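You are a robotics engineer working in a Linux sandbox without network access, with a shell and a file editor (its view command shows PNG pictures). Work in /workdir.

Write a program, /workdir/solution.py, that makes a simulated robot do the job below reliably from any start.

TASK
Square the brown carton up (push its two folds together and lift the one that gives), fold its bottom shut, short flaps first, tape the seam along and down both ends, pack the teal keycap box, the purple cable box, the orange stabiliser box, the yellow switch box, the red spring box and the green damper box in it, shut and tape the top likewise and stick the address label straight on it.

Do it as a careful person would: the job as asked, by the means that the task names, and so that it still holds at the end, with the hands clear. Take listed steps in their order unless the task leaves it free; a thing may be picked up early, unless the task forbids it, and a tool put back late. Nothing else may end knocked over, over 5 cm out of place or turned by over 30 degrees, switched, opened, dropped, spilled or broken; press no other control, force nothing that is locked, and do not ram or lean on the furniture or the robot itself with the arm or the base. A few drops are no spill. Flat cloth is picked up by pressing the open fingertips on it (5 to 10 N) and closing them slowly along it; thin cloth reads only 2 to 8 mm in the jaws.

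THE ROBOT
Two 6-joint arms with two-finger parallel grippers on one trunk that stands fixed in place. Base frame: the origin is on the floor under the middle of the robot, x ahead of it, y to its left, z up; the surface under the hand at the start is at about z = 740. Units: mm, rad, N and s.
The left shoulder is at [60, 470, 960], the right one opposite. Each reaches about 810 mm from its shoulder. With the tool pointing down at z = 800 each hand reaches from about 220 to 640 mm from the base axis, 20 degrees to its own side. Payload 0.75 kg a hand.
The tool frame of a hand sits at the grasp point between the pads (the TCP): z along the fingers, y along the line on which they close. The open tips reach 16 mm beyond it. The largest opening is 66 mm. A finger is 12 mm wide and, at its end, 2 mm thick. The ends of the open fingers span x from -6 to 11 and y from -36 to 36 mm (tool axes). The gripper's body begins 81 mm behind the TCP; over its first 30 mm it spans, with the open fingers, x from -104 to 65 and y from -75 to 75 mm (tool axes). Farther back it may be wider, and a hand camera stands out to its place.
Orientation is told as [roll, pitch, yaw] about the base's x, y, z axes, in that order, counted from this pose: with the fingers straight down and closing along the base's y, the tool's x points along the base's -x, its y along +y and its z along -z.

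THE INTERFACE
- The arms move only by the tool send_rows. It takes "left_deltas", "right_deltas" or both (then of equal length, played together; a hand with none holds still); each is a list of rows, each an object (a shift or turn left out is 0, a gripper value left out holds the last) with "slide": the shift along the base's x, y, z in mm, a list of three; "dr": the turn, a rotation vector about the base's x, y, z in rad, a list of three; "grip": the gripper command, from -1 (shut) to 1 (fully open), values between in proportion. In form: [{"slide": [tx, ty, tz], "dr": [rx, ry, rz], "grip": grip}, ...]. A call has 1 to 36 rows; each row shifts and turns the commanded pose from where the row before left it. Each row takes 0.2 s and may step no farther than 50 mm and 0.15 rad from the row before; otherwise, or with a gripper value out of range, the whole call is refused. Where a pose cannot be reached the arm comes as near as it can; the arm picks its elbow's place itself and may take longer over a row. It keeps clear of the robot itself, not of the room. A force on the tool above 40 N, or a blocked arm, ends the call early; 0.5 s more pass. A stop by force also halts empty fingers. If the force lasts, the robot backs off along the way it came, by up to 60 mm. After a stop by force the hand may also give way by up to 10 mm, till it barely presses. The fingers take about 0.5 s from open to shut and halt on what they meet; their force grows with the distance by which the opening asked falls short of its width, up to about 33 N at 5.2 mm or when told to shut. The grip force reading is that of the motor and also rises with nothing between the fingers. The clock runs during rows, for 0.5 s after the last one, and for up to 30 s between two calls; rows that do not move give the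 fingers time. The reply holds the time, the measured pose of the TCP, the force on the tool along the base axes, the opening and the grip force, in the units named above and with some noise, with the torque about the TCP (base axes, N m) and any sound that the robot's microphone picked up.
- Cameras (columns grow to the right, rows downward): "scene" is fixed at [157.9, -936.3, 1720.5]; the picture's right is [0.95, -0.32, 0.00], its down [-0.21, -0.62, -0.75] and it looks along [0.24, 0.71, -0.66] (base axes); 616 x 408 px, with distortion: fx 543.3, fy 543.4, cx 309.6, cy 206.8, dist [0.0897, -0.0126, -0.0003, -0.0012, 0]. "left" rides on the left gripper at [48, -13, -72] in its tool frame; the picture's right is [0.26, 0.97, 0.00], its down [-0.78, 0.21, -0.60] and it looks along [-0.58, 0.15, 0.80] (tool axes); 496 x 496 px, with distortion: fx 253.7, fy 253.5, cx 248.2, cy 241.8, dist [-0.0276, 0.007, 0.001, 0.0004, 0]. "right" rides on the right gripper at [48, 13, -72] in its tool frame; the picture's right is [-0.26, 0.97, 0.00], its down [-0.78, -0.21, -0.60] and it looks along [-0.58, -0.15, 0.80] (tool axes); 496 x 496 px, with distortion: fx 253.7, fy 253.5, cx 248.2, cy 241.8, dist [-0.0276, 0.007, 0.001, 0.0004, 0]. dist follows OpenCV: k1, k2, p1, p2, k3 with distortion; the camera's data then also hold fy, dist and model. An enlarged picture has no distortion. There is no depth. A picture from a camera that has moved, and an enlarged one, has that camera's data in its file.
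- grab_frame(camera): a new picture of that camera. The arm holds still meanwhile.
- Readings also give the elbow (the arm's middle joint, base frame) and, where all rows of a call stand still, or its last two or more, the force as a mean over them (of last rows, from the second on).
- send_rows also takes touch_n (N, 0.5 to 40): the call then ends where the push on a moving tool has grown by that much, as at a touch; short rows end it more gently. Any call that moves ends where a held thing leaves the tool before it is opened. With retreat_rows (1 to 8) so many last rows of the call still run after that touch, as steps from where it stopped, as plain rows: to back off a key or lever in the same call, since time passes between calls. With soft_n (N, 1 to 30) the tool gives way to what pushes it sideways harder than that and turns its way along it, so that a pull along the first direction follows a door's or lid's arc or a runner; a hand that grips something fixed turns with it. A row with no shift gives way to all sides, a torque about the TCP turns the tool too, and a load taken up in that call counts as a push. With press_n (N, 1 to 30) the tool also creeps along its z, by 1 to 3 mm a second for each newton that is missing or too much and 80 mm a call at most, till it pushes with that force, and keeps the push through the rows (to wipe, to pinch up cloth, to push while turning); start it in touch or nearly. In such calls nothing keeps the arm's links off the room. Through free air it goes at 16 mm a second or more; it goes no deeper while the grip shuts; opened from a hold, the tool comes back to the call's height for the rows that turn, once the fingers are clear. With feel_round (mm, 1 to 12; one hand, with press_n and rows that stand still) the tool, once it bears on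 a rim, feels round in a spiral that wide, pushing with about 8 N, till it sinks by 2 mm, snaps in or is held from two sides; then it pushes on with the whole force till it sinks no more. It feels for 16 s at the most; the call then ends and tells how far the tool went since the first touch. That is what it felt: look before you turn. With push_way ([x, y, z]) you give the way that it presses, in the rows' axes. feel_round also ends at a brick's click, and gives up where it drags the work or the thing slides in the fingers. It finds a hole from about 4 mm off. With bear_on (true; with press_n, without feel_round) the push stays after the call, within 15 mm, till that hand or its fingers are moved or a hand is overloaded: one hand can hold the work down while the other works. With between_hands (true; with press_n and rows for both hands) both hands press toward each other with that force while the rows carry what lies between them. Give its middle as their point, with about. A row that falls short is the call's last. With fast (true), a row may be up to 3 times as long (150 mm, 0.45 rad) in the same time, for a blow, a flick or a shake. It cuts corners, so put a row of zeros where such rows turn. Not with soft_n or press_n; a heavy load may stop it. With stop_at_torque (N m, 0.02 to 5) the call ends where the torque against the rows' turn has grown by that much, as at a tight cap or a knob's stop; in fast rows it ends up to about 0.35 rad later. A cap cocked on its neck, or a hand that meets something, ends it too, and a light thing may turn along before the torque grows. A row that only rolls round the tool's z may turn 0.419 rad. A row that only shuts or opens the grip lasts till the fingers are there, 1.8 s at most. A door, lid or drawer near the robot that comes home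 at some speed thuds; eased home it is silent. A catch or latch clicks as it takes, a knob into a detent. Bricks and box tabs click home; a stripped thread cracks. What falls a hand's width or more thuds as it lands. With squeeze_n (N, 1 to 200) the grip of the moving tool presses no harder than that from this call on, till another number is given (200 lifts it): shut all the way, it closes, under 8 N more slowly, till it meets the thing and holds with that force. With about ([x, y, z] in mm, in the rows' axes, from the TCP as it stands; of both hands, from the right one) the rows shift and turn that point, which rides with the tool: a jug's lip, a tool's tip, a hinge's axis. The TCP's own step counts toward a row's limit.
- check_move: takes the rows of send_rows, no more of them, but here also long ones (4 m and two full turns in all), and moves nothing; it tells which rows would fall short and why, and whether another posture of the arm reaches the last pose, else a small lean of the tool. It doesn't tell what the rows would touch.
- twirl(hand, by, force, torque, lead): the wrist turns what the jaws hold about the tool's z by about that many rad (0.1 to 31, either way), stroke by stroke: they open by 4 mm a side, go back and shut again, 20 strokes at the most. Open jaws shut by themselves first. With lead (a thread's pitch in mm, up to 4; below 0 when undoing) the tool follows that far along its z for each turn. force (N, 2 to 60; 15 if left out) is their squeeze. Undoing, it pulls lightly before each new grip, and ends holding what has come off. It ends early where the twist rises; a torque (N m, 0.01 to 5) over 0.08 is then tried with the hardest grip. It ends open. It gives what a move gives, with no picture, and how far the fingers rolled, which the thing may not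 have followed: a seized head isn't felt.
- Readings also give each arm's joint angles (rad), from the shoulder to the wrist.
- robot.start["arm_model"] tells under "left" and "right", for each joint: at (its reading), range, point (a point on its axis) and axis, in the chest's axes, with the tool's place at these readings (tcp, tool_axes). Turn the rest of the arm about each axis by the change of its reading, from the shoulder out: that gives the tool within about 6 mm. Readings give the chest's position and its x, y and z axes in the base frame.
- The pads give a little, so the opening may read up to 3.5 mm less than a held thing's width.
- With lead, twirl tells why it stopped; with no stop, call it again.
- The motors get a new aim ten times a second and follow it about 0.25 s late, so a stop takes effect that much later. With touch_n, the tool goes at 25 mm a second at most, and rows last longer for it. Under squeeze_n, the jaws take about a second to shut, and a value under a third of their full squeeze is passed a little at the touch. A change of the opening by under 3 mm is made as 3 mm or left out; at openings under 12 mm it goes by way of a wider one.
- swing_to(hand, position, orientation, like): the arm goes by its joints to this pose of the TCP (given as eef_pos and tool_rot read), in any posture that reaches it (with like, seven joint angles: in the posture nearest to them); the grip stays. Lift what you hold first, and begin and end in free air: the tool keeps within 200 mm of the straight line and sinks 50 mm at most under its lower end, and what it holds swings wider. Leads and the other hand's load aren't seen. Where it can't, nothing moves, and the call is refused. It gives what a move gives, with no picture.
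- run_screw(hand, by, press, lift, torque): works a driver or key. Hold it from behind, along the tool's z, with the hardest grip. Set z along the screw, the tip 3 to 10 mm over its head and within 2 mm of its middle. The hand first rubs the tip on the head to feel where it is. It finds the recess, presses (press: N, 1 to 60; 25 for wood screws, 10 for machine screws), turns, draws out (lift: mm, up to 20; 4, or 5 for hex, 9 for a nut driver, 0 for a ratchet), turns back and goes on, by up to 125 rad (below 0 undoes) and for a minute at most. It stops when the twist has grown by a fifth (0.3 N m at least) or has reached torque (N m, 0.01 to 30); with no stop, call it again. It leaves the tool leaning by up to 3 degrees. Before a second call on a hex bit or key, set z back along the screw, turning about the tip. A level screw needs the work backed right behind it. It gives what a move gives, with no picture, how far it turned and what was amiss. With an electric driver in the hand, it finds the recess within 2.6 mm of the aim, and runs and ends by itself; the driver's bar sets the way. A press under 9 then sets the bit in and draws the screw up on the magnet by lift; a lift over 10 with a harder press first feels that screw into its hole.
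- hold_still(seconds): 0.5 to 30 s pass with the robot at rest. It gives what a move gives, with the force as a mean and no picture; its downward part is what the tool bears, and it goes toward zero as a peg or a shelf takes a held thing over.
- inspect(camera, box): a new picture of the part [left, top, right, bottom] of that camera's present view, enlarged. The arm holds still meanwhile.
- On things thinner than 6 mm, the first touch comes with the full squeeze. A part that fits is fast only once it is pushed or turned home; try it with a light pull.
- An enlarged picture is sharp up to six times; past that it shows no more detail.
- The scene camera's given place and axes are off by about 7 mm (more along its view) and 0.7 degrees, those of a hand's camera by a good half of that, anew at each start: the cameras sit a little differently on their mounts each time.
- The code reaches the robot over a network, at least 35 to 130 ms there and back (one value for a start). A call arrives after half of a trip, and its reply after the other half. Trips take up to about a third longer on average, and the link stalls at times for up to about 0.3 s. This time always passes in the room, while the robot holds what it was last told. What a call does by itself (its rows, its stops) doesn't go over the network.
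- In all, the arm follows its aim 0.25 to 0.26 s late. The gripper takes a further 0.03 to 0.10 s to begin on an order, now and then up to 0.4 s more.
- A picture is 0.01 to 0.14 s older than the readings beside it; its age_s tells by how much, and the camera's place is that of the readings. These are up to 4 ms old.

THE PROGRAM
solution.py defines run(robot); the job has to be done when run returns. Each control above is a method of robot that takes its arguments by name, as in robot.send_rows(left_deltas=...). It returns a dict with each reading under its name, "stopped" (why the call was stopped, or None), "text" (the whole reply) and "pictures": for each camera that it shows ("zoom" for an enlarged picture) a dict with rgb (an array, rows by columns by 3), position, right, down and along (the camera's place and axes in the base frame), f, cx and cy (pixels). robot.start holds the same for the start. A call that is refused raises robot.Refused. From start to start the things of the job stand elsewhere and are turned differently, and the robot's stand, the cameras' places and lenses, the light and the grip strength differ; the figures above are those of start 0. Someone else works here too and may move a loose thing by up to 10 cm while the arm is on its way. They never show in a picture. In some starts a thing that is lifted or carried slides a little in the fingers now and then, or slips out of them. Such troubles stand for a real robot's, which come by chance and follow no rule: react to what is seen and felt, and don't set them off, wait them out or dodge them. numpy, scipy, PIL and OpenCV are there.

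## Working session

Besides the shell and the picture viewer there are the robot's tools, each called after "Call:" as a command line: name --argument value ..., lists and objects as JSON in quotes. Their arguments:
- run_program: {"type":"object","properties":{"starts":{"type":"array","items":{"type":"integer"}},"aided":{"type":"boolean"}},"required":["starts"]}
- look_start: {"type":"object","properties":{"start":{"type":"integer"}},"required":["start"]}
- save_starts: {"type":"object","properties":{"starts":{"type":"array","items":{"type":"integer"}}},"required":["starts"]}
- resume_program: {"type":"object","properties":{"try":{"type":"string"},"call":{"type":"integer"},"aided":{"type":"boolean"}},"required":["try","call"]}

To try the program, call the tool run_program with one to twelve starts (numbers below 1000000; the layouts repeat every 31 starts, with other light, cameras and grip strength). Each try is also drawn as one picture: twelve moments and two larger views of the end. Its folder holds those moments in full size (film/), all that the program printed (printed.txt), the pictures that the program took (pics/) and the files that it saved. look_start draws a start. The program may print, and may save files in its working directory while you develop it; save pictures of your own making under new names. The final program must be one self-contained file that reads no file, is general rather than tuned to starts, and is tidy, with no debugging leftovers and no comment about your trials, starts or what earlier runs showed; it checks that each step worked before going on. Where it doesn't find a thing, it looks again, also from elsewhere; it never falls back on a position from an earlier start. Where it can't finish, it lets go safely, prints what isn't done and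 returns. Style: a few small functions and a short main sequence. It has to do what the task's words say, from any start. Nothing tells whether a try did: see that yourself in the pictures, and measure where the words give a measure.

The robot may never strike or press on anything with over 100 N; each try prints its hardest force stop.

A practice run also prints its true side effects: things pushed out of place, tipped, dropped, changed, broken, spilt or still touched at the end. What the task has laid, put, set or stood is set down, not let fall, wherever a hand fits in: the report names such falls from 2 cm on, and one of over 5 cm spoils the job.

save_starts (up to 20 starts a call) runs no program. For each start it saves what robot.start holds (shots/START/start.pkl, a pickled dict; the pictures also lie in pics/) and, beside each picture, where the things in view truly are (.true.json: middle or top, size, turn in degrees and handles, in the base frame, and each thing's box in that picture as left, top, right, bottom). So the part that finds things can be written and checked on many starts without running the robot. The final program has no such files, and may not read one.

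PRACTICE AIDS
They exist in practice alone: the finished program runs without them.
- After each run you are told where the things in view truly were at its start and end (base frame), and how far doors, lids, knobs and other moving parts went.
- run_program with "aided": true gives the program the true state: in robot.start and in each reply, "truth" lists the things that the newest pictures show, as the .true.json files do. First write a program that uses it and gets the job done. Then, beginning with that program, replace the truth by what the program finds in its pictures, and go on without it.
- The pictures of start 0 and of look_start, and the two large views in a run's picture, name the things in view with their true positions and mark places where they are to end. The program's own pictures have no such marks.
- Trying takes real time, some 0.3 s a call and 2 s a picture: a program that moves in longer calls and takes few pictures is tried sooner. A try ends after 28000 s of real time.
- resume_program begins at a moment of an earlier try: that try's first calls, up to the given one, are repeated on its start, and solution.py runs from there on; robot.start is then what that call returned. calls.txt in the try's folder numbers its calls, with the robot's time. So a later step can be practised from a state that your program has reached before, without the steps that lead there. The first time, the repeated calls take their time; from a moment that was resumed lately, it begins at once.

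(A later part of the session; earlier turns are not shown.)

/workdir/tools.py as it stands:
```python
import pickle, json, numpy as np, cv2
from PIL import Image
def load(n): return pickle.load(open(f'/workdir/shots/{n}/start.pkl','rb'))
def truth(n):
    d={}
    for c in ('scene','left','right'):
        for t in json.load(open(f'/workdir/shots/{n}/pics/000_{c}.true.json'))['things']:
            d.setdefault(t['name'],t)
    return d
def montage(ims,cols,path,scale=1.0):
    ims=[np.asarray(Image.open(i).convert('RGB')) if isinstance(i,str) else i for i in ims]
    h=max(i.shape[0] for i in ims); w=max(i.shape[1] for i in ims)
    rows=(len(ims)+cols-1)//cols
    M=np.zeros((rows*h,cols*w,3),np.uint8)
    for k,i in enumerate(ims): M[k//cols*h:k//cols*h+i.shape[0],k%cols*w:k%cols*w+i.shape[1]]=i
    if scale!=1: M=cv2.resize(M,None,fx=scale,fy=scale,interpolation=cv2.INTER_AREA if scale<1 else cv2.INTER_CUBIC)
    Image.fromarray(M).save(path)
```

View /workdir/tmp/m.png

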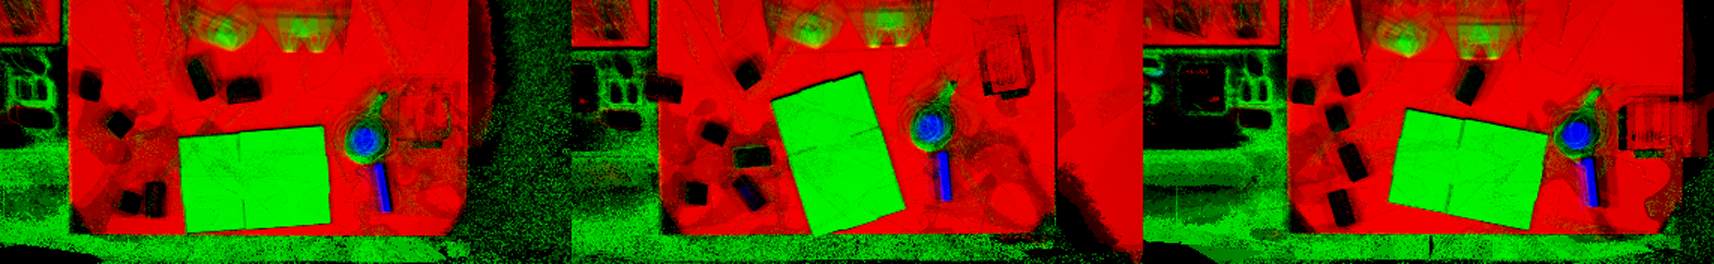

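```bash
cd /workdir; ls; ls src tmp runs | head -200; cat src/a_core.py
```

```text
__pycache__
core.py
dev.py
dry.py
dv.py
kin.py
mm.py
old
pics
runs
see.py
shots
solution.py
src
start0
tmp
tools.py
runs:
003_start0
004_start0
005_start0
006_start0
007_start0
008_start0
009_start0
010_start0
011_start0
012_start0
013_start0
014_start0
015_start0
016_start0
017_start0
018_start0
019_start0
020_start0
021_start0
022_start0
023_start0
024_start0
025_start0
026_start0
027_start0
028_start0
029_start0
030_start0
031_start0
032_start0
033_start0
034_start0
035_start0
036_start0
036_start1
036_start2
037_start0
038_start0
039_start0
040_start0
041_start0
042_start0
043_start0
044_start0
045_start0
046_start0
047_start0
048_start0
049_start0
050_start0
051_start0
052_start0
053_start0
054_start0
055_start0
056_start0
057_start0
058_start0
059_start0
060_start0
061_start0
062_start0
063_start0
063_start1
063_start5
064_start12
064_start18
064_start2
064_start3
065_start12
065_start18
065_start2

src:
__pycache__
a_core.py
b_see.py

tmp:
a.pkl
aim.py
az.pkl
b.pkl
bb.py
bz.pkl
c.pkl
cal.pkl
cal1.py
cal2.py
cal3.py
caldes.py
caldes2.py
camerr.py
clamp.py
clampmove.py
close1.py
close2.py
col.py
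col2.py
cz.pkl
data.pkl
des1.py
fake.py
flip.py
flipdes.py
g0.pkl
g1.pkl
g2.pkl
g3.pkl
g4.pkl
k.py
l1.pkl
l2.pkl
log.pkl
longfold.py
m.png
m0.png
m2.png
overbend.py
pinch.py
ps.log
r1.py
r2.py
reach.py
rect.py
s1.pkl
s2.pkl
sag.pkl
sag.py
sag2.py
shortfold.py
shortover.py
spread.py
standup.py
stiff.py
sv.py
sv2.py
tape1.py
tape2.py
tape3.py
tape4.py
tape5.py
import numpy as np
import cv2
from itertools import combinations
from scipy.spatial.transform import Rotation

TABLE = 740.0
UP = np.array([0.0, 0.0, 1.0])
TIP = np.array([2.5, 0.0, 16.0])          # middle of the shut fingertips, tool axes
LIMITS = np.array([[-3.05, 3.05], [-1.81, 1.22], [0.04, 3.10], [-3.05, 3.05], [-1.83, 2.19], [-3.05, 3.05]])
STIFFNESS = np.array([157.0, 280, 400, 76, 170, 40]) * 1000          # N mm a radian
LIMP = np.array([0, 3.0, 1.85, 8.3, 4.6, 0]) / 1e6                   # radians of sag for each N mm of the arm's weight
UPPER_ARM, FOREARM, HAND = np.array([59.55, 0.0, 300.0]), 300.0, 199.8
SHELF = ((255, 785), (130, 850))          # how far ahead and how high the robot's own frame reaches
HULL = np.array([[2, y, z] for y in (-38, 0, 38) for z in (16, -35)] + [[x, y, -95] for x in (-30, 30) for y in (-80, 80)]
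                + [[x, y, z] for x in (-104, 0, 65) for y in (-35, 35) for z in (-81, -140)], float)     # outline of a hand


class Failed(Exception):
    """A step that did not work."""


# ---------------------------------------------------------------- geometry

def vec(*values):
    return np.array(values, float)


def unit(v):
    return np.asarray(v, float) / np.linalg.norm(v)


def turn(v):
    return cv2.Rodrigues(np.asarray(v, float).reshape(3, 1))[0]


def turn_of(R):
    return Rotation.from_matrix(R).as_rotvec()


def about(axis, degrees):
    return turn(unit(axis) * np.radians(degrees))


def rot_y(a):
    c, s = np.cos(a), np.sin(a)
    return np.array([[c, 0, s], [0, 1, 0], [-s, 0, c]])


def rot_z(a):
    c, s = np.cos(a), np.sin(a)
    return np.array([[c, -s, 0], [s, c, 0], [0, 0, 1]])


def frame(R=np.eye(3), p=(0, 0, 0)):
    T = np.eye(4)
    T[:3, :3], T[:3, 3] = R, p
    return T


def inverse(T):
    return frame(T[:3, :3].T, -T[:3, :3].T @ T[:3, 3])


def apply(T, points):
    return np.asarray(points, float) @ T[:3, :3].T + T[:3, 3]


def shifted(T, v):
    return frame(T[:3, :3], T[:3, 3] + v)


def nudge(v):
    """The frame that six numbers stand for: a turn and a shift."""
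    return frame(turn(v[:3]), v[3:6])


def level(x, y, z, yaw):
    return frame(rot_z(np.radians(yaw)), [x, y, z])


def heading(v):
    return np.degrees(np.arctan2(v[1], v[0]))


def blend(A, B, t):
    return frame(turn(t * turn_of(B[:3, :3] @ A[:3, :3].T)) @ A[:3, :3], A[:3, 3] + t * (B[:3, 3] - A[:3, 3]))


def pointing(azimuth, dip, roll=0.0):
    """Tool axes: fingers toward azimuth, dip degrees below level; at roll 0 they close level, camera underneath."""
    return rot_z(np.radians(azimuth)) @ rot_y(np.radians(90 + dip)) @ rot_z(np.radians(roll))


def tip_at(point, R, offset=TIP):
    return frame(R, np.asarray(point, float) - R @ offset)


def camera_frame(picture):
    R = np.array([picture["right"], picture["down"], picture["along"]]).T
    return frame(Rotation.from_matrix(R).as_matrix(), picture["position"])


# ---------------------------------------------------------------- the arms

class Arm:
    """One arm: its kinematics, how they err, and where it was last told to be."""

    def __init__(self, side, reading):
        self.side, self.sign = side, -1 if side == "left" else 1
        self.shoulder = vec(60, -470 * self.sign, 960)
        self.offsets, self.base, self.mount = np.zeros(6), np.eye(4), np.eye(4)          # errors of the joints, the foot and the camera
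        self.lag = np.zeros(6)
        self.point, self.load, self.weight, self.centre = TIP, np.zeros((0, 3)), 0.0, np.zeros(3)
        self.read(reading)
        self.eye = inverse(self.told) @ camera_frame(reading["pictures"][side])
        self.anchor()

    def read(self, reading):
        self.q = np.array(reading[self.side + "_joint angles"])[[0, 1, 3, 4, 5, 6]]
        R = Rotation.from_euler("xyz", reading[self.side + "_tool_rot"]).as_matrix() @ np.diag([-1.0, 1, -1])
        self.told = frame(R, reading[self.side + "_eef_pos"])
        self.force = np.array(reading[self.side + "_contact_force"])
        self.gap = reading[self.side + "_finger_gap"]

    def anchor(self):
        """Take the present place as the one that was asked for; only right while nothing is pressed on."""
        self.goal, self.push = self.q.copy(), np.zeros(3)
        self.sent = self.q + self.give(self.q, self.push)[0]
        self.aim = self.forward(self.sent + self.lag)

    def chain(self, q):
        """The joints' axes, a point on each, and the tool's pose."""
        waist = rot_z(self.sign * q[0])
        upper = waist @ rot_y(q[1])
        fore = upper @ rot_y(q[2]) @ rot_z(self.sign * q[3])
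        hand = fore @ rot_y(q[4]) @ rot_z(self.sign * q[5])
        elbow = self.shoulder + upper @ UPPER_ARM
        wrist = elbow + FOREARM * fore[:, 2]
        axes = np.array([self.sign * UP, waist[:, 1], waist[:, 1], self.sign * fore[:, 2], fore[:, 1], self.sign * hand[:, 2]])
        return axes, np.array([self.shoulder, self.shoulder, elbow, wrist, wrist, wrist]), frame(hand, wrist + HAND * hand[:, 2])

    def forward(self, q):
        return self.chain(q)[2]

    def torques(self, q, push):
        """What the joints must give to bear the arm itself, and to bear its load and push with this force."""
        axes, pivots, T = self.chain(q)
        places = np.array([pivots[2], pivots[3], T[:3, 3], apply(T, self.centre), apply(T, self.point)])
        forces = np.r_[np.outer([8.2, 9.5, 4.4, self.weight], UP), [push]]
        each = np.einsum("jk,ijk->ij", axes, np.cross(places[:, None] - pivots, forces[:, None]))
        each[0, 2:] = 0
        return each[:3].sum(axis=0), each[3:].sum(axis=0)

    def solutions(self, T):
        """Joint angles for a pose, with the wrist bent either way."""
        d = T[:3, 3] - HAND * T[:3, 2] - self.shoulder
        upper, crank = np.linalg.norm(UPPER_ARM), np.arctan2(UPPER_ARM[0], UPPER_ARM[2])
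        c = (d @ d - upper ** 2 - FOREARM ** 2) / (2 * upper * FOREARM)
        if abs(c) > 0.995:
            return []
        bend, waist = np.arccos(c), np.arctan2(d[1], d[0])
        lean = np.arctan2(np.hypot(d[0], d[1]), d[2]) - np.arctan2(FOREARM * np.sin(bend), upper + FOREARM * c)
        M = (rot_z(waist) @ rot_y(lean + bend)).T @ T[:3, :3]
        return [vec(self.sign * waist, lean - crank, bend + crank, self.sign * np.arctan2(f * M[1, 2], f * M[0, 2]),
                    f * np.arccos(np.clip(M[2, 2], -1, 1)), self.sign * np.arctan2(f * M[2, 1], -f * M[2, 0]))
                for f in (1, -1)]

    def true(self, q=None):
        return self.base @ self.forward((self.q if q is None else q) + self.offsets)

    def postures(self, T, near=None):
        """Readings at which the tool truly is at T: all there are, or only the one that follows on near."""
        found = [q - self.offsets for q in self.solutions(inverse(self.base) @ T)]
        if near is not None and found:
            for q in found:
                q[[3, 5]] += 2 * np.pi * np.round((near - q)[[3, 5]] / (2 * np.pi))
            found = [min(found, key=lambda q: np.abs(q - near).sum())]
        return [q for q in found if (q > LIMITS[:, 0]).all() and (q < LIMITS[:, 1]).all()]

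    def outline(self, q):
        """Points on the hand, on what it holds and round the forearm."""
        _, pivots, T = self.chain(q + self.offsets)
        forearm = np.linspace(pivots[3], pivots[2], 4)[:, None] + 35 * np.r_[np.eye(3), -np.eye(3)]
        return apply(self.base, np.r_[apply(T, np.r_[HULL, self.load]), forearm.reshape(-1, 3)])

    def give(self, q, push):
        """How far the soft joints yield to weight and push, and how far each trails its command by friction."""
        own, other = self.torques(q, push)
        return LIMP * own + other / STIFFNESS, vec(2.6, 8.5 + 0.0015 * abs(own[1] + other[1]), 5.5, 3, 5, 1.6) / 1000

    def row(self, state):
        """The row that brings the joints to state[:6] and the push to state[6:], with their trailing made up for."""
        self.goal, self.push = state[:6], state[6:]
        extra, limit = self.give(self.goal, self.push)
        q = self.goal + extra
        self.lag = np.clip(self.lag + 10 * (q - self.sent), -limit, limit)
        aim, last = self.forward(np.clip(q + self.lag, *LIMITS.T)), self.aim
        slide, dr = aim[:3, 3] - last[:3, 3], turn_of(aim[:3, :3] @ last[:3, :3].T)
        slide, dr = slide * min(1, 49 / max(np.linalg.norm(slide), 1e-9)), dr * min(1, 0.148 / max(np.linalg.norm(dr), 1e-9))
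        self.sent, self.aim = q, frame(turn(dr) @ last[:3, :3], last[:3, 3] + slide)
        return {"slide": slide.tolist(), "dr": dr.tolist()}

    def line(self, poses, step=20.0, start=None):
        """States along straight lines through the poses, one for each row. A pose may come as (pose, push)."""
        state = np.r_[self.goal, self.push] if start is None else start
        q, pushed, path = state[:6], state[6:], []
        last = self.true(q)
        for pose in poses:
            T, push = (pose[0], np.asarray(pose[1], float)) if isinstance(pose, tuple) else (pose, np.zeros(3))
            n = int(max(np.linalg.norm(T[:3, 3] - last[:3, 3]) / step, np.linalg.norm(push - pushed) / step,
                        np.linalg.norm(turn_of(T[:3, :3] @ last[:3, :3].T)) / min(0.11, step / 150))) + 1
            for t in np.arange(1, n + 1) / n:
                found = self.postures(blend(last, T, t), q)
                if not found:
                    raise Failed(f"the {self.side} arm cannot reach {np.round(T[:3, 3])}")
                q = found[0]
                path.append(np.r_[q, pushed + t * (push - pushed)])
            last, pushed = T, push
        return path

    def best(self, *ways):
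        """Of several ways through poses, the one that suits the arm best: its number and the posture to begin it in."""
        options = []
        for number, poses in enumerate(ways):
            for q in self.postures(poses[0]):
                try:
                    path = np.array([q] + [state[:6] for state in self.line(poses, 25, np.r_[q, 0, 0, 0])])
                except Failed:
                    continue
                slack = np.minimum(path - LIMITS[:, 0], LIMITS[:, 1] - path).min()
                cost = 6 * np.abs(np.diff(path, axis=0)).max() + 8 * max(0, 0.25 - slack) + 0.1 * np.abs(q - self.goal).sum()
                options.append((cost + 0.3 * number / len(ways), number, q))
        if not options:
            raise Failed(f"the {self.side} arm cannot reach {np.round(ways[0][-1][:3, 3])}")
        return min(options, key=lambda option: option[0])[1:]

    def sweep(self, *postures):
        """States on the way through postures, each joint turning evenly."""
        path = []
        for a, b in zip((self.goal,) + postures, postures):
            poses = [self.forward(q) for q in np.linspace(a, b, 9)]
            pace = max(max(np.linalg.norm(A[:3, 3] - B[:3, 3]) / 36, np.linalg.norm(turn_of(A[:3, :3] @ B[:3, :3].T)) / 0.12)
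                       for A, B in zip(poses, poses[1:]))
            n = int(max(8 * pace, np.abs(b - a).max() / 0.14)) + 1
            path += [np.r_[q, 0, 0, 0] for q in np.linspace(a, b, n + 1)[1:]]
        return path


class Rig:
    """The robot with its two arms."""

    def __init__(self, robot):
        self.robot = robot
        self.left, self.right = Arm("left", robot.start), Arm("right", robot.start)
        self.arms = (self.left, self.right)
        self.reply, self.obstacles = robot.start, {}

    def send(self, rows, **options):
        self.reply = self.robot.send_rows(**{arm.side + "_deltas": r for arm, r in rows.items()}, **options)
        for arm in self.arms:
            arm.read(self.reply)
        cut = self.reply["stopped"] or "out of reach" in self.reply["text"]
        if cut:
            for arm in rows:
                arm.anchor()
                arm.aim = arm.told
        return not cut

    def play(self, paths, grips=None, free=False, **options):
        """Play joint paths together, the shorter one slowed down. False if the motion was cut short."""
        n = max(map(len, paths.values()))
        times = np.r_[np.arange(1, n), n - 0.4, n - 0.1, n] / n          # easing off keeps the soft joints from overshooting
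        for arm, path in paths.items():
            knots = np.array([np.r_[arm.goal, arm.push]] + list(path))
            paths[arm] = np.array([np.interp(times * len(path), np.arange(len(knots)), k) for k in knots.T]).T
        for i in range(0, len(times), 36):
            rows = {arm: [arm.row(q) for q in path[i:i + 36]] for arm, path in paths.items()}
            for arm, grip in (grips or {}).items():
                rows[arm][0]["grip"] = grip
            if not self.send(rows, **options):
                return False
        if free:
            for arm in paths:
                arm.anchor()
        return True

    def go(self, arm, *poses, step=20.0, **options):
        return self.play({arm: arm.line(poses, step)}, **options)

    def clearance(self, arm, q):
        """How far the arm in this posture keeps from the table, the things on it, the trunk and the other arm."""
        points, other = arm.outline(q), self.arms[arm is self.left]
        gaps = [points[:, 2].min() - TABLE, *[np.maximum(points[:, 0] - x, points[:, 2] - z).min() for x, z in SHELF],
                np.linalg.norm(points[:, None] - other.outline(other.goal), axis=2).min() - 45]
        for T, half in self.obstacles.values():
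            gaps.append((np.abs(apply(inverse(T), points)) - half).max(axis=1).min())
        return min(gaps)

    def way(self, arm, q):
        """A path to the posture q that keeps clear of everything, if need be by way of raised postures."""
        a = arm.goal

        def raised(p, share, waist=None):
            return np.r_[p[0] if waist is None else waist, p[1:3] + share * (vec(-0.45, 1.85) - p[1:3]), p[3:]]

        detours = [()] + [vias for share in (0.25, 0.5, 1.0) for vias in (
            (raised((a + q) / 2, share),), (raised(q, share),), (raised(a, share),), (raised(a, share), raised(q, share)))]
        detours.append((raised(a, 1), raised(a, 1, 0.2), raised(q, 1, 0.2), raised(q, 1)))
        ends, best = [self.clearance(arm, p) for p in (a, q)], (-np.inf, None)
        for vias in detours:
            path = arm.sweep(*vias, q)
            spare = min(self.clearance(arm, state[:6]) - min(35, ends[0] - 4 + 4 * i, ends[1] - 4 + 4 * (len(path) - i - 1))
                        for i, state in enumerate(path))
            best = max(best, (spare, path), key=lambda option: option[0])
            if spare >= 0:
                break
        if best[0] < -25:
            raise Failed(f"the {arm.side} arm finds no clear way")
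        return best[1]

    def travel(self, arm, *ways, grip=None):
        """Go through free air to the beginning of the best of these ways, and tell which that is."""
        number, q = arm.best(*ways)
        for _ in range(3):
            self.play({arm: self.way(arm, q)}, None if grip is None else {arm: grip}, free=True)
            if np.abs(arm.q - q).max() < 0.35:
                return number
            arm.anchor()
        raise Failed(f"the {arm.side} arm did not get to its place")

    def settle(self, arm, T):
        """Take up what is left of the way to T, in free air."""
        arm.anchor()
        return self.go(arm, T, free=True)

    def grip(self, arm, value, **options):
        self.send({arm: [{"grip": value}]}, **options)
        return arm.gap
```

```bash
cd /workdir; cat src/b_see.py; cat solution.py; cat tmp/sv.py tmp/sv2.py
```

```text
from a_core import *


# ---------------------------------------------------------------- pictures

class View:
    """A picture, the place of its camera and its colours as they would be in white light."""

    def __init__(self, picture, arm=None, white=None):
        self.rgb, self.arm = picture["rgb"].astype(np.float32), arm
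        self.told = self.pose = camera_frame(picture)
        self.q = None if arm is None else arm.q
        self.focal, self.middle = vec(picture["f"], picture.get("fy", picture["f"])), vec(picture["cx"], picture["cy"])
        self.dist = np.array(picture.get("dist", np.zeros(5)), float)
        light = self.rgb[::4, ::4].reshape(-1, 3) + 1
        light = light[light.min(axis=1) >= np.percentile(light.min(axis=1), 75)]
        self.white = np.median(light, axis=0)
        self.balance(self.white if white is None else white)

    def balance(self, white):
        self.hsv = cv2.cvtColor((self.rgb * (white[1] / self.white[1] / white)).astype(np.float32), cv2.COLOR_RGB2HSV)
        self.dark = (self.hsv[..., 2] < 0.12) | ((self.hsv[..., 2] < 0.36) & (self.hsv[..., 1] < 0.3))

    def place(self, scene_error=np.eye(4)):
        """Correct the camera's told place by what is known of the errors."""
        if self.arm is None:
            self.pose = self.told @ scene_error
        else:
            self.pose = self.arm.true(self.q) @ inverse(self.arm.forward(self.q)) @ self.told @ self.arm.mount
        return self

    def project(self, points):
        x = apply(inverse(self.pose), points)
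        u = x[..., :2] / np.maximum(x[..., 2:], 1)
        k1, k2, p1, p2, _ = self.dist
        a, b, r2 = *np.clip(np.moveaxis(u, -1, 0), -2, 2), np.minimum((u ** 2).sum(axis=-1), 3)
        bent = np.stack([2 * p1 * a * b + p2 * (r2 + 2 * a * a), p1 * (r2 + 2 * b * b) + 2 * p2 * a * b], axis=-1)
        return (u * (1 + k1 * r2 + k2 * r2 ** 2)[..., None] + bent) * self.focal + self.middle

    def rays(self, pixels):
        """Unit directions in the camera's own axes."""
        u = cv2.undistortPoints(((np.asarray(pixels, float) - self.middle) / self.focal).reshape(-1, 1, 2), np.eye(3), self.dist)
        rays = np.c_[u.reshape(-1, 2), np.ones(len(u))]
        return rays / np.linalg.norm(rays, axis=1, keepdims=True)

    def mask(self, colour):
        hue, width, low, high, least = COLOURS[colour]
        h, s, v = np.moveaxis(self.hsv, -1, 0)
        return ((np.abs((h - hue + 180) % 360 - 180) <= width) & (s >= low) & (s <= high) & (v > least)).astype(np.float32)


COLOURS = {"teal": (184, 20, 0.3, 1, 0.13), "purple": (270, 30, 0.3, 1, 0.13), "orange": (22, 6, 0.62, 1, 0.2),          # hue, its width,
           "yellow": (48, 9, 0.6, 1, 0.2), "red": (3, 11, 0.5, 1, 0.15), "green": (111, 28, 0.35, 1, 0.13),          # saturation from and to,
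           "card": (31, 7, 0.33, 0.8, 0.12), "blue": (213, 16, 0.35, 1, 0.13), "white": (0, 180, 0, 0.22, 0.5)}          # least brightness


def sample(image, pixels):
    """Values of an image at these pixels; not a number outside it."""
    flat = np.clip(pixels, -9, 9999).reshape(-1, 2).astype(np.float32)
    padded = np.resize(flat, (len(flat) // 1024 + 1, 1024, 2))
    values = cv2.remap(image.astype(np.float32, copy=False), padded, None, cv2.INTER_LINEAR, borderValue=(np.nan,) * 3)
    return values.reshape(-1, *image.shape[2:])[:len(flat)].reshape(pixels.shape[:-1] + image.shape[2:])


def solve(residuals, x, scale, prior, origin=0):
    """One robust Gauss-Newton step. prior tells how far each number is expected to lie from origin."""
    r = residuals(x)
    weight = 1 / (1 + (r / scale) ** 2) / scale
    J = np.array([(residuals(x + step) - r) * 100 * weight for step in np.diag(prior) / 100]).T
    return x - prior * np.linalg.solve(J.T @ J + np.eye(len(x)), J.T @ (r * weight) + (x - origin) / prior)


def matches(views):
    """Features that two views share: the numbers of the views and the two rays."""
    found, rows, sift = [], [], cv2.SIFT_create(1200, contrastThreshold=0.02, enable_precise_upscale=True)
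    for view in views:
        grey = cv2.cvtColor(np.sqrt(view.rgb * 255), cv2.COLOR_RGB2GRAY).astype(np.uint8)
        points, marks = sift.detectAndCompute(grey, 1 - cv2.dilate(view.dark.astype(np.uint8) & (cv2.blur(grey, (9, 9)) < 110), np.ones((7, 7))))
        found.append(None if len(points) < 9 else (view.rays([p.pt for p in points]), np.sqrt(marks / marks.sum(axis=1, keepdims=True))))
    for i, j in combinations([k for k, f in enumerate(found) if f], 2):
        unlike = 1 - found[i][1] @ found[j][1].T
        best, (first, second) = unlike.argmin(axis=1), np.partition(unlike, 1, axis=1)[:, :2].T
        good = (first < 0.6 * second) & (unlike.argmin(axis=0)[best] == np.arange(len(best)))
        rows.append(np.c_[np.tile([i, j], (good.sum(), 1)), found[i][0][good], found[j][0][best[good]]])
    rows = np.concatenate(rows)
    return rows[:, 0].astype(int), rows[:, 1].astype(int), rows[:, 2:5], rows[:, 5:]


def calibrate(arms, views):
    """Find the errors of both arms and their cameras that make rays to shared features meet. Tells how many then do."""
    i, j, first, second = matches(views)

    def misses(x):
        for arm, part in zip(arms, x.reshape(2, 3, 6)):
            arm.offsets, arm.mount = part[0], nudge(part[1])
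            arm.base = frame(p=arm.shoulder) @ nudge(part[2]) @ frame(p=-arm.shoulder)
        poses = np.array([view.place().pose for view in views])
        a, b = np.einsum("nij,nj->ni", poses[i, :3, :3], first), np.einsum("nij,nj->ni", poses[j, :3, :3], second)
        across_a, across_b = (np.cross(poses[j, :3, 3] - poses[i, :3, 3], ray) for ray in (a, b))
        return views[0].focal[0] * (across_a * b).sum(axis=1) / np.sqrt((across_a ** 2 + across_b ** 2).sum(axis=1) + 1)

    prior = np.tile([0.01, 0.01, 0.015, 0.04, 0.04, 0.04, 0.005, 0.005, 0.005, 3, 3, 8, 0.002, 0.002, 0.001, 5, 5, 3], 2)
    x = np.zeros(36)
    for scale in (40, 20, 10, 5, 3, 2, 1.2, 0.8, 0.8, 0.8):
        x = solve(misses, x, scale, prior)
    return (np.abs(misses(x)) < 0.7).sum()


# ---------------------------------------------------------------- shapes: lists of blocks, each a frame and its half sizes

EDGES = np.array([np.roll([0, a, b], k) for k in range(3) for a in (-1, 1) for b in (-1, 1)], float)          # their middles


def block(T, low, high):
    return T @ frame(p=(vec(*low) + high) / 2), np.abs(vec(*high) - low) / 2


def disc(T, radius, low, high):
    a, b = radius * np.cos(np.pi / 20), radius * np.sin(np.pi / 20)
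    return [block(T @ level(0, 0, 0, yaw), (-a, -b, low), (a, b, high)) for yaw in range(0, 180, 18)]


def stacked(blocks):
    return np.array([T for T, _ in blocks]), np.array([half for _, half in blocks])


def local(blocks, points):
    """The points in the axes of each block."""
    frames, _ = stacked(blocks)
    return (points - frames[:, None, :3, 3]) @ frames[:, :3, :3]


def on_blocks(blocks, which, where):
    frames, halves = stacked(blocks)
    return np.einsum("nij,nj->ni", frames[which, :3, :3], halves[which] * where) + frames[which, :3, 3]


def distance(blocks, points):
    """How far each point lies outside the shape."""
    beyond = np.abs(local(blocks, points)) - stacked(blocks)[1][:, None]
    return (np.linalg.norm(np.maximum(beyond, 0), axis=2) + np.minimum(beyond.max(axis=2), 0)).min(axis=0)


def meets(blocks, eye, points):
    """How far along the rays from eye through the points they first meet the shape, in lengths of that way."""
    origin, halves = local(blocks, eye[None]), stacked(blocks)[1][:, None]
    way = local(blocks, points) - origin + 1e-9
    enter, leave = ((-halves * np.sign(way) - origin) / way).max(axis=2), ((halves * np.sign(way) - origin) / way).min(axis=2)
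    return np.where((enter < leave) & (leave > 0), enter, np.inf).min(axis=0)


def outline(blocks, view):
    """Points on the shape's outline in a view: their blocks, their places on these, and the way outward for one pixel."""
    eye, rows = view.pose[:3, 3], []
    for number, (T, half) in enumerate(blocks):
        facing = (EDGES * apply(inverse(T), eye) > half).sum(axis=1)
        for middle in EDGES[facing == 1]:
            along = (middle == 0) * 1.0
            n = min(40, int(half @ along * view.focal[0] / np.linalg.norm(apply(T, middle * half) - eye) / 2.5))
            rows += [np.r_[number, middle + t * along, T[:3, :3] @ along, T[:3, :3] @ middle] for t in (2 * np.arange(n) + 1) / max(n, 1) - 1]
    rows = np.reshape(rows, (-1, 10))
    which, where = rows[:, 0].astype(int), rows[:, 1:4]
    points = on_blocks(blocks, which, where)
    depth, out = (points - eye) @ view.pose[:3, 2], np.cross(points - eye, rows[:, 4:7])
    out *= (np.sign((out * rows[:, 7:]).sum(axis=1)) / np.linalg.norm(out, axis=1) * depth / view.focal[0])[:, None]
    keep = (depth > 40) & np.isinf(meets(blocks, eye, points + 1.2 * out)) & np.isinf(meets(blocks, eye, points + 4 * out))
    keep &= np.isfinite(sample(view.dark, view.project(points)))
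    return which[keep], where[keep], out[keep]


def borders(view, mask, points, out, reach, on_dark):
    """Where the border of a colour lies near these points: pixels, outward normals, which were found and which are in plain view."""
    pixels = view.project(points)
    normals = view.project(points + out) - pixels
    normals /= np.linalg.norm(normals, axis=1, keepdims=True) + 1e-9
    steps = np.arange(-reach - 2.5, reach + 2.6, 0.5)
    lines = pixels[:, None] + steps[:, None] * normals[:, None]
    rgb, inside, dark = sample(view.rgb, lines), sample(mask, lines), sample(view.dark, lines) * (not on_dark)
    contrast = np.linalg.norm(rgb[:, 6:-4] - rgb[:, 4:-6], axis=2)
    score = np.nan_to_num(np.sqrt(contrast) * (contrast > 7) * inside[:, :-10] * (1 - 0.8 * inside[:, 10:]) * (1 - dark[:, 10:]))
    best, rows = np.clip((score / (1 + (steps[5:-5] / reach) ** 2)).argmax(axis=1), 1, score.shape[1] - 2), np.arange(len(score))
    before, peak, after = (contrast[rows, best + k] for k in (-1, 0, 1))
    shift = steps[5 + best] + np.clip(np.nan_to_num((before - after) / np.minimum(before - 2 * peak + after, -1e-6)), -2, 2) / 4
    return pixels + shift[:, None] * normals, normals, score[rows, best] > 1, dark[:, len(steps) // 2 + np.array([-5, 5])].max(axis=1) < 0.5


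def fit(shape, colour, views, x, prior, reaches=(10, 6, 3, 2)):
    """Fit the outline of shape(x) to a colour in the views. Gives x, the share of the outline that agrees, and its length."""
    masks = [cv2.morphologyEx(view.mask(colour), cv2.MORPH_CLOSE, np.ones((3, 3))) for view in views]
    origin = x = np.asarray(x, float)
    for reach in reaches:
        blocks, seen, plain = shape(x), [], 0
        for view, mask in zip(views, masks):
            which, where, out = outline(blocks, view)
            if len(which):
                pixels, normals, found, clear = borders(view, mask, on_blocks(blocks, which, where), out, reach, colour == "white")
                seen.append((view, which[found], where[found], pixels[found], normals[found]))
                plain += (clear | found).sum()

        def misses(x):
            blocks = shape(x)
            return np.concatenate([[]] + [((view.project(on_blocks(blocks, which, where)) - pixels) * normals).sum(axis=1)
                                          for view, which, where, pixels, normals in seen])

        for _ in range(3):
            x = solve(misses, x, max(1.2, reach / 2), np.asarray(prior, float), origin)
    agree = (np.abs(misses(x)) < 1.3).sum()
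    return x, agree / max(plain, 1), agree


def seek(blocks, colour, views, reach, turning):
    """The level shift and turn, of up to reach mm and turning degrees, that best lays the shape's outline on a colour."""
    middle, step = stacked(blocks)[0][:, :3, 3].mean(axis=0), max(reach / 10, 4)
    shifts = np.array([[x, y, 0] for x in np.arange(-reach, reach + 1, step) for y in np.arange(-reach, reach + 1, step)])
    yaws = np.linspace(-turning, turning, 2 * int(turning / 7) + 1)
    score = np.zeros((len(yaws), len(shifts)))
    for view in views:
        which, where, out = (a[::3] for a in outline(blocks, view))
        if len(which):
            mask = cv2.GaussianBlur(view.mask(colour) + 0.4 * view.dark, (0, 0), 2)
            for side in (-1, 1):
                points = on_blocks(blocks, which, where) - middle + side * step * out / np.linalg.norm(out, axis=1, keepdims=True)
                for k, yaw in enumerate(yaws):
                    values = sample(mask, view.project(apply(level(*middle, yaw), points) + shifts[:, None]))
                    score[k] -= side * np.nan_to_num(values, nan=0.4).sum(axis=1)
    k, n = np.unravel_index(score.argmax(), score.shape)
    return level(*(middle + shifts[n]), yaws[k]) @ frame(p=-middle)


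# ---------------------------------------------------------------- the table from above

CELL = 4.0
PLAN = np.stack(np.meshgrid(np.arange(160, 861, CELL), np.arange(-760, 761, CELL), indexing="ij"), axis=-1)


def plan(views, colour, z):
    """For each cell of the plan, the share of the views that show this colour there at height z."""
    shown, seen = np.zeros(PLAN.shape[:2]), np.full(PLAN.shape[:2], 0.3)
    for view in views:
        points = np.dstack([PLAN, np.full(PLAN.shape[:2], z)])
        pixels, way = view.project(points), view.pose[:3, 3] - points
        weight = np.nan_to_num(1 - sample(view.dark, pixels)) * np.maximum(way[..., 2] / np.linalg.norm(way, axis=2), 0) ** 2
        shown, seen = shown + weight * np.nan_to_num(sample(view.mask(colour), pixels)), seen + weight
    return (shown / seen).astype(np.float32)


def best_rectangle(image, half, allowed):
    """Where on a plan a rectangle is filled best and its surroundings least: x, y, yaw and how well."""
    n = int(np.hypot(*half[:2]) / CELL) + 5
    cells, found = np.stack(np.meshgrid(*[np.arange(-n, n + 1) * CELL] * 2, indexing="ij"), axis=-1), []
    for yaw in range(0, 180, 6):
        beyond = (np.abs(cells @ rot_z(np.radians(yaw))[:2, :2]) - half[:2]).max(axis=2)
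        inner, ring = beyond < 0, (beyond > 3) & (beyond < 16)
        score = cv2.filter2D(image, -1, inner / inner.sum() - ring / ring.sum(), borderType=cv2.BORDER_CONSTANT) * allowed
        found.append((*PLAN.reshape(-1, 2)[score.argmax()], yaw, score.max()))
    return max(found, key=lambda place: place[3])
import sys,pickle; sys.path.insert(0,'/workdir/src')
from a_core import *
LOOKOUTS=np.radians([[33,12,75,21,104,90],[31,6,81,48,75,61],[51,-2,89,3,67,118],[68,1,113,-19,61,71],[22,3,76,-7,96,-40],[-9,-21,104,0,98,-29],[-23,-36,137,70,75,21]])
def run(robot):
    b=Rig(robot); L,R=b.arms; shots=[]
    def shot(c,box=None):
        r=robot.inspect(camera=c,box=box) if box else robot.grab_frame(camera=c); p=r['pictures']['zoom' if box else c]
        shots.append(dict(cam=c,pic=p,q={a.side:a.q for a in b.arms},truth=r.get('truth')))
    for q in LOOKOUTS:
        b.play({a:a.sweep(q) for a in b.arms},free=True); shot('left'); shot('right')
    shot('scene')
    T={t['name']:t for s in shots for t in s['truth']}
    for name,d in (('blue tape gun',70),('address label',60)):
        t=T.get(name)
        if t:
            try:
                c=np.array(t['centre']); ways=[[frame(Q,c-Q@R.eye[:3,3]-(Q@R.eye[:3,:3])@[0,-50,230])] for az in (0,30,-30,60) for dip in (d,45) for Q in [pointing(az,dip,180)]]
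                b.travel(R,*ways); shot('right')
            except Failed as e: print(e)
    print(list(robot.grab_frame(camera='scene')))
    pickle.dump(dict(shots=shots,start=robot.start),open('data.pkl','wb'))
import sys,pickle,time; sys.path.insert(0,'/workdir/src'); sys.path.insert(0,'/workdir')
from b_see import *
import tools
np.set_printoptions(precision=2,suppress=True,linewidth=220)
def get(run,n):
    d=pickle.load(open(f'/workdir/runs/{run}_start{n}/data.pkl','rb')); arms={s:Arm(s,d['start']) for s in('left','right')}; V=[]
    for s in d['shots']:
        a=arms.get(s['cam'])
        if a: a.q=s['q'][a.side]
        V.append(View(s['pic'],a))
    T={t['name']:t for s in d['shots'] for t in s['truth']}
    return list(arms.values()),V,T
if __name__=='__main__':
  ims=[]
  for n in (2,12,18):
    arms,V,T=get('065',n); t0=time.time(); k=calibrate(arms,V[:14]); print(n,k,time.time()-t0)
    for a in arms: print(a.side,np.degrees(a.offsets),np.degrees(turn_of(a.mount[:3,:3])),a.mount[:3,3],np.degrees(turn_of(a.base[:3,:3])),apply(a.base,a.shoulder)-a.shoulder)
    print(np.array([v.white/v.white[1] for v in V])[:,[0,2]].T,[int(v.white[1]) for v in V])
    G=np.stack(np.meshgrid(np.arange(900,150,-2.5),np.arange(750,-750,-2.5),indexing='ij'),-1)
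    for z in (750,):
        S=[]
        for v in V[:14]:
            u=v.project(np.dstack([G,np.full(G.shape[:2],z)])); c=sample(v.rgb/v.white,u); c[~(sample(v.dark,u)<.1)]=np.nan; S.append(c)
        ims.append((np.nan_to_num(np.nanmedian(S,0))*200).clip(0,255).astype(np.uint8))
  tools.montage(ims,2,'/workdir/tmp/m.png',1.3)
import sys; sys.path.insert(0,'/workdir/tmp')
from sv import *
BOXES = {name: vec(45 if i < 3 else 27.5, 22.5, 18) for i, name in enumerate(['teal','purple','orange','yellow','red','green'])}
def draw(v,blocks,im=None):
    im=v.rgb.astype(np.uint8).copy() if im is None else im
    w,wh,o=outline(blocks,v)
    for u in v.project(on_blocks(blocks,w,wh)): cv2.circle(im,tuple(np.round(u).astype(int)),0,(0,255,255),-1)
    return im
def prep(run,n):
    arms,V,T=get(run,n); calibrate(arms,V[:14])
    for a in arms:
        w=np.median([v.white/v.white[1] for v in V[:14] if v.arm is a],axis=0)
        for v in V:
            if v.arm is a: v.place().balance(w)
    return arms,V,T
if __name__=='__main__':
 ims=[]
 for n in (2,12,18):
    arms,V,T=prep('065',n); W=V[:14]; t0=time.time()
    white=plan(W,'white',740); ims.append(np.dstack([white,plan(W,'card',750),plan(W,'blue',780)])[::-1,::-1]*255)
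    for name,half in BOXES.items():
        t=next(t for k,t in T.items() if k.startswith(name)); ok=np.linalg.norm(PLAN-t['centre'][:2],axis=2)<100
        x,y,yaw,s=best_rectangle(plan(W,name,768),half,ok)
        p,sup,m=fit(lambda p:[(level(*p),half)],name,W,[x,y,758,yaw],[8,8,4,10])
        print(n,name,'%.2f'%s,(p[:3]-t['centre']).round(1),round((p[3]-t['yaw']+90)%180-90,1),'%.2f'%sup,m,t['centre'][:2])
    print(best_rectangle(plan(W,'card',750),vec(195,126),1),time.time()-t0)
 tools.montage([i.astype(np.uint8) for i in ims],3,'/workdir/tmp/m.png',1.5)
```

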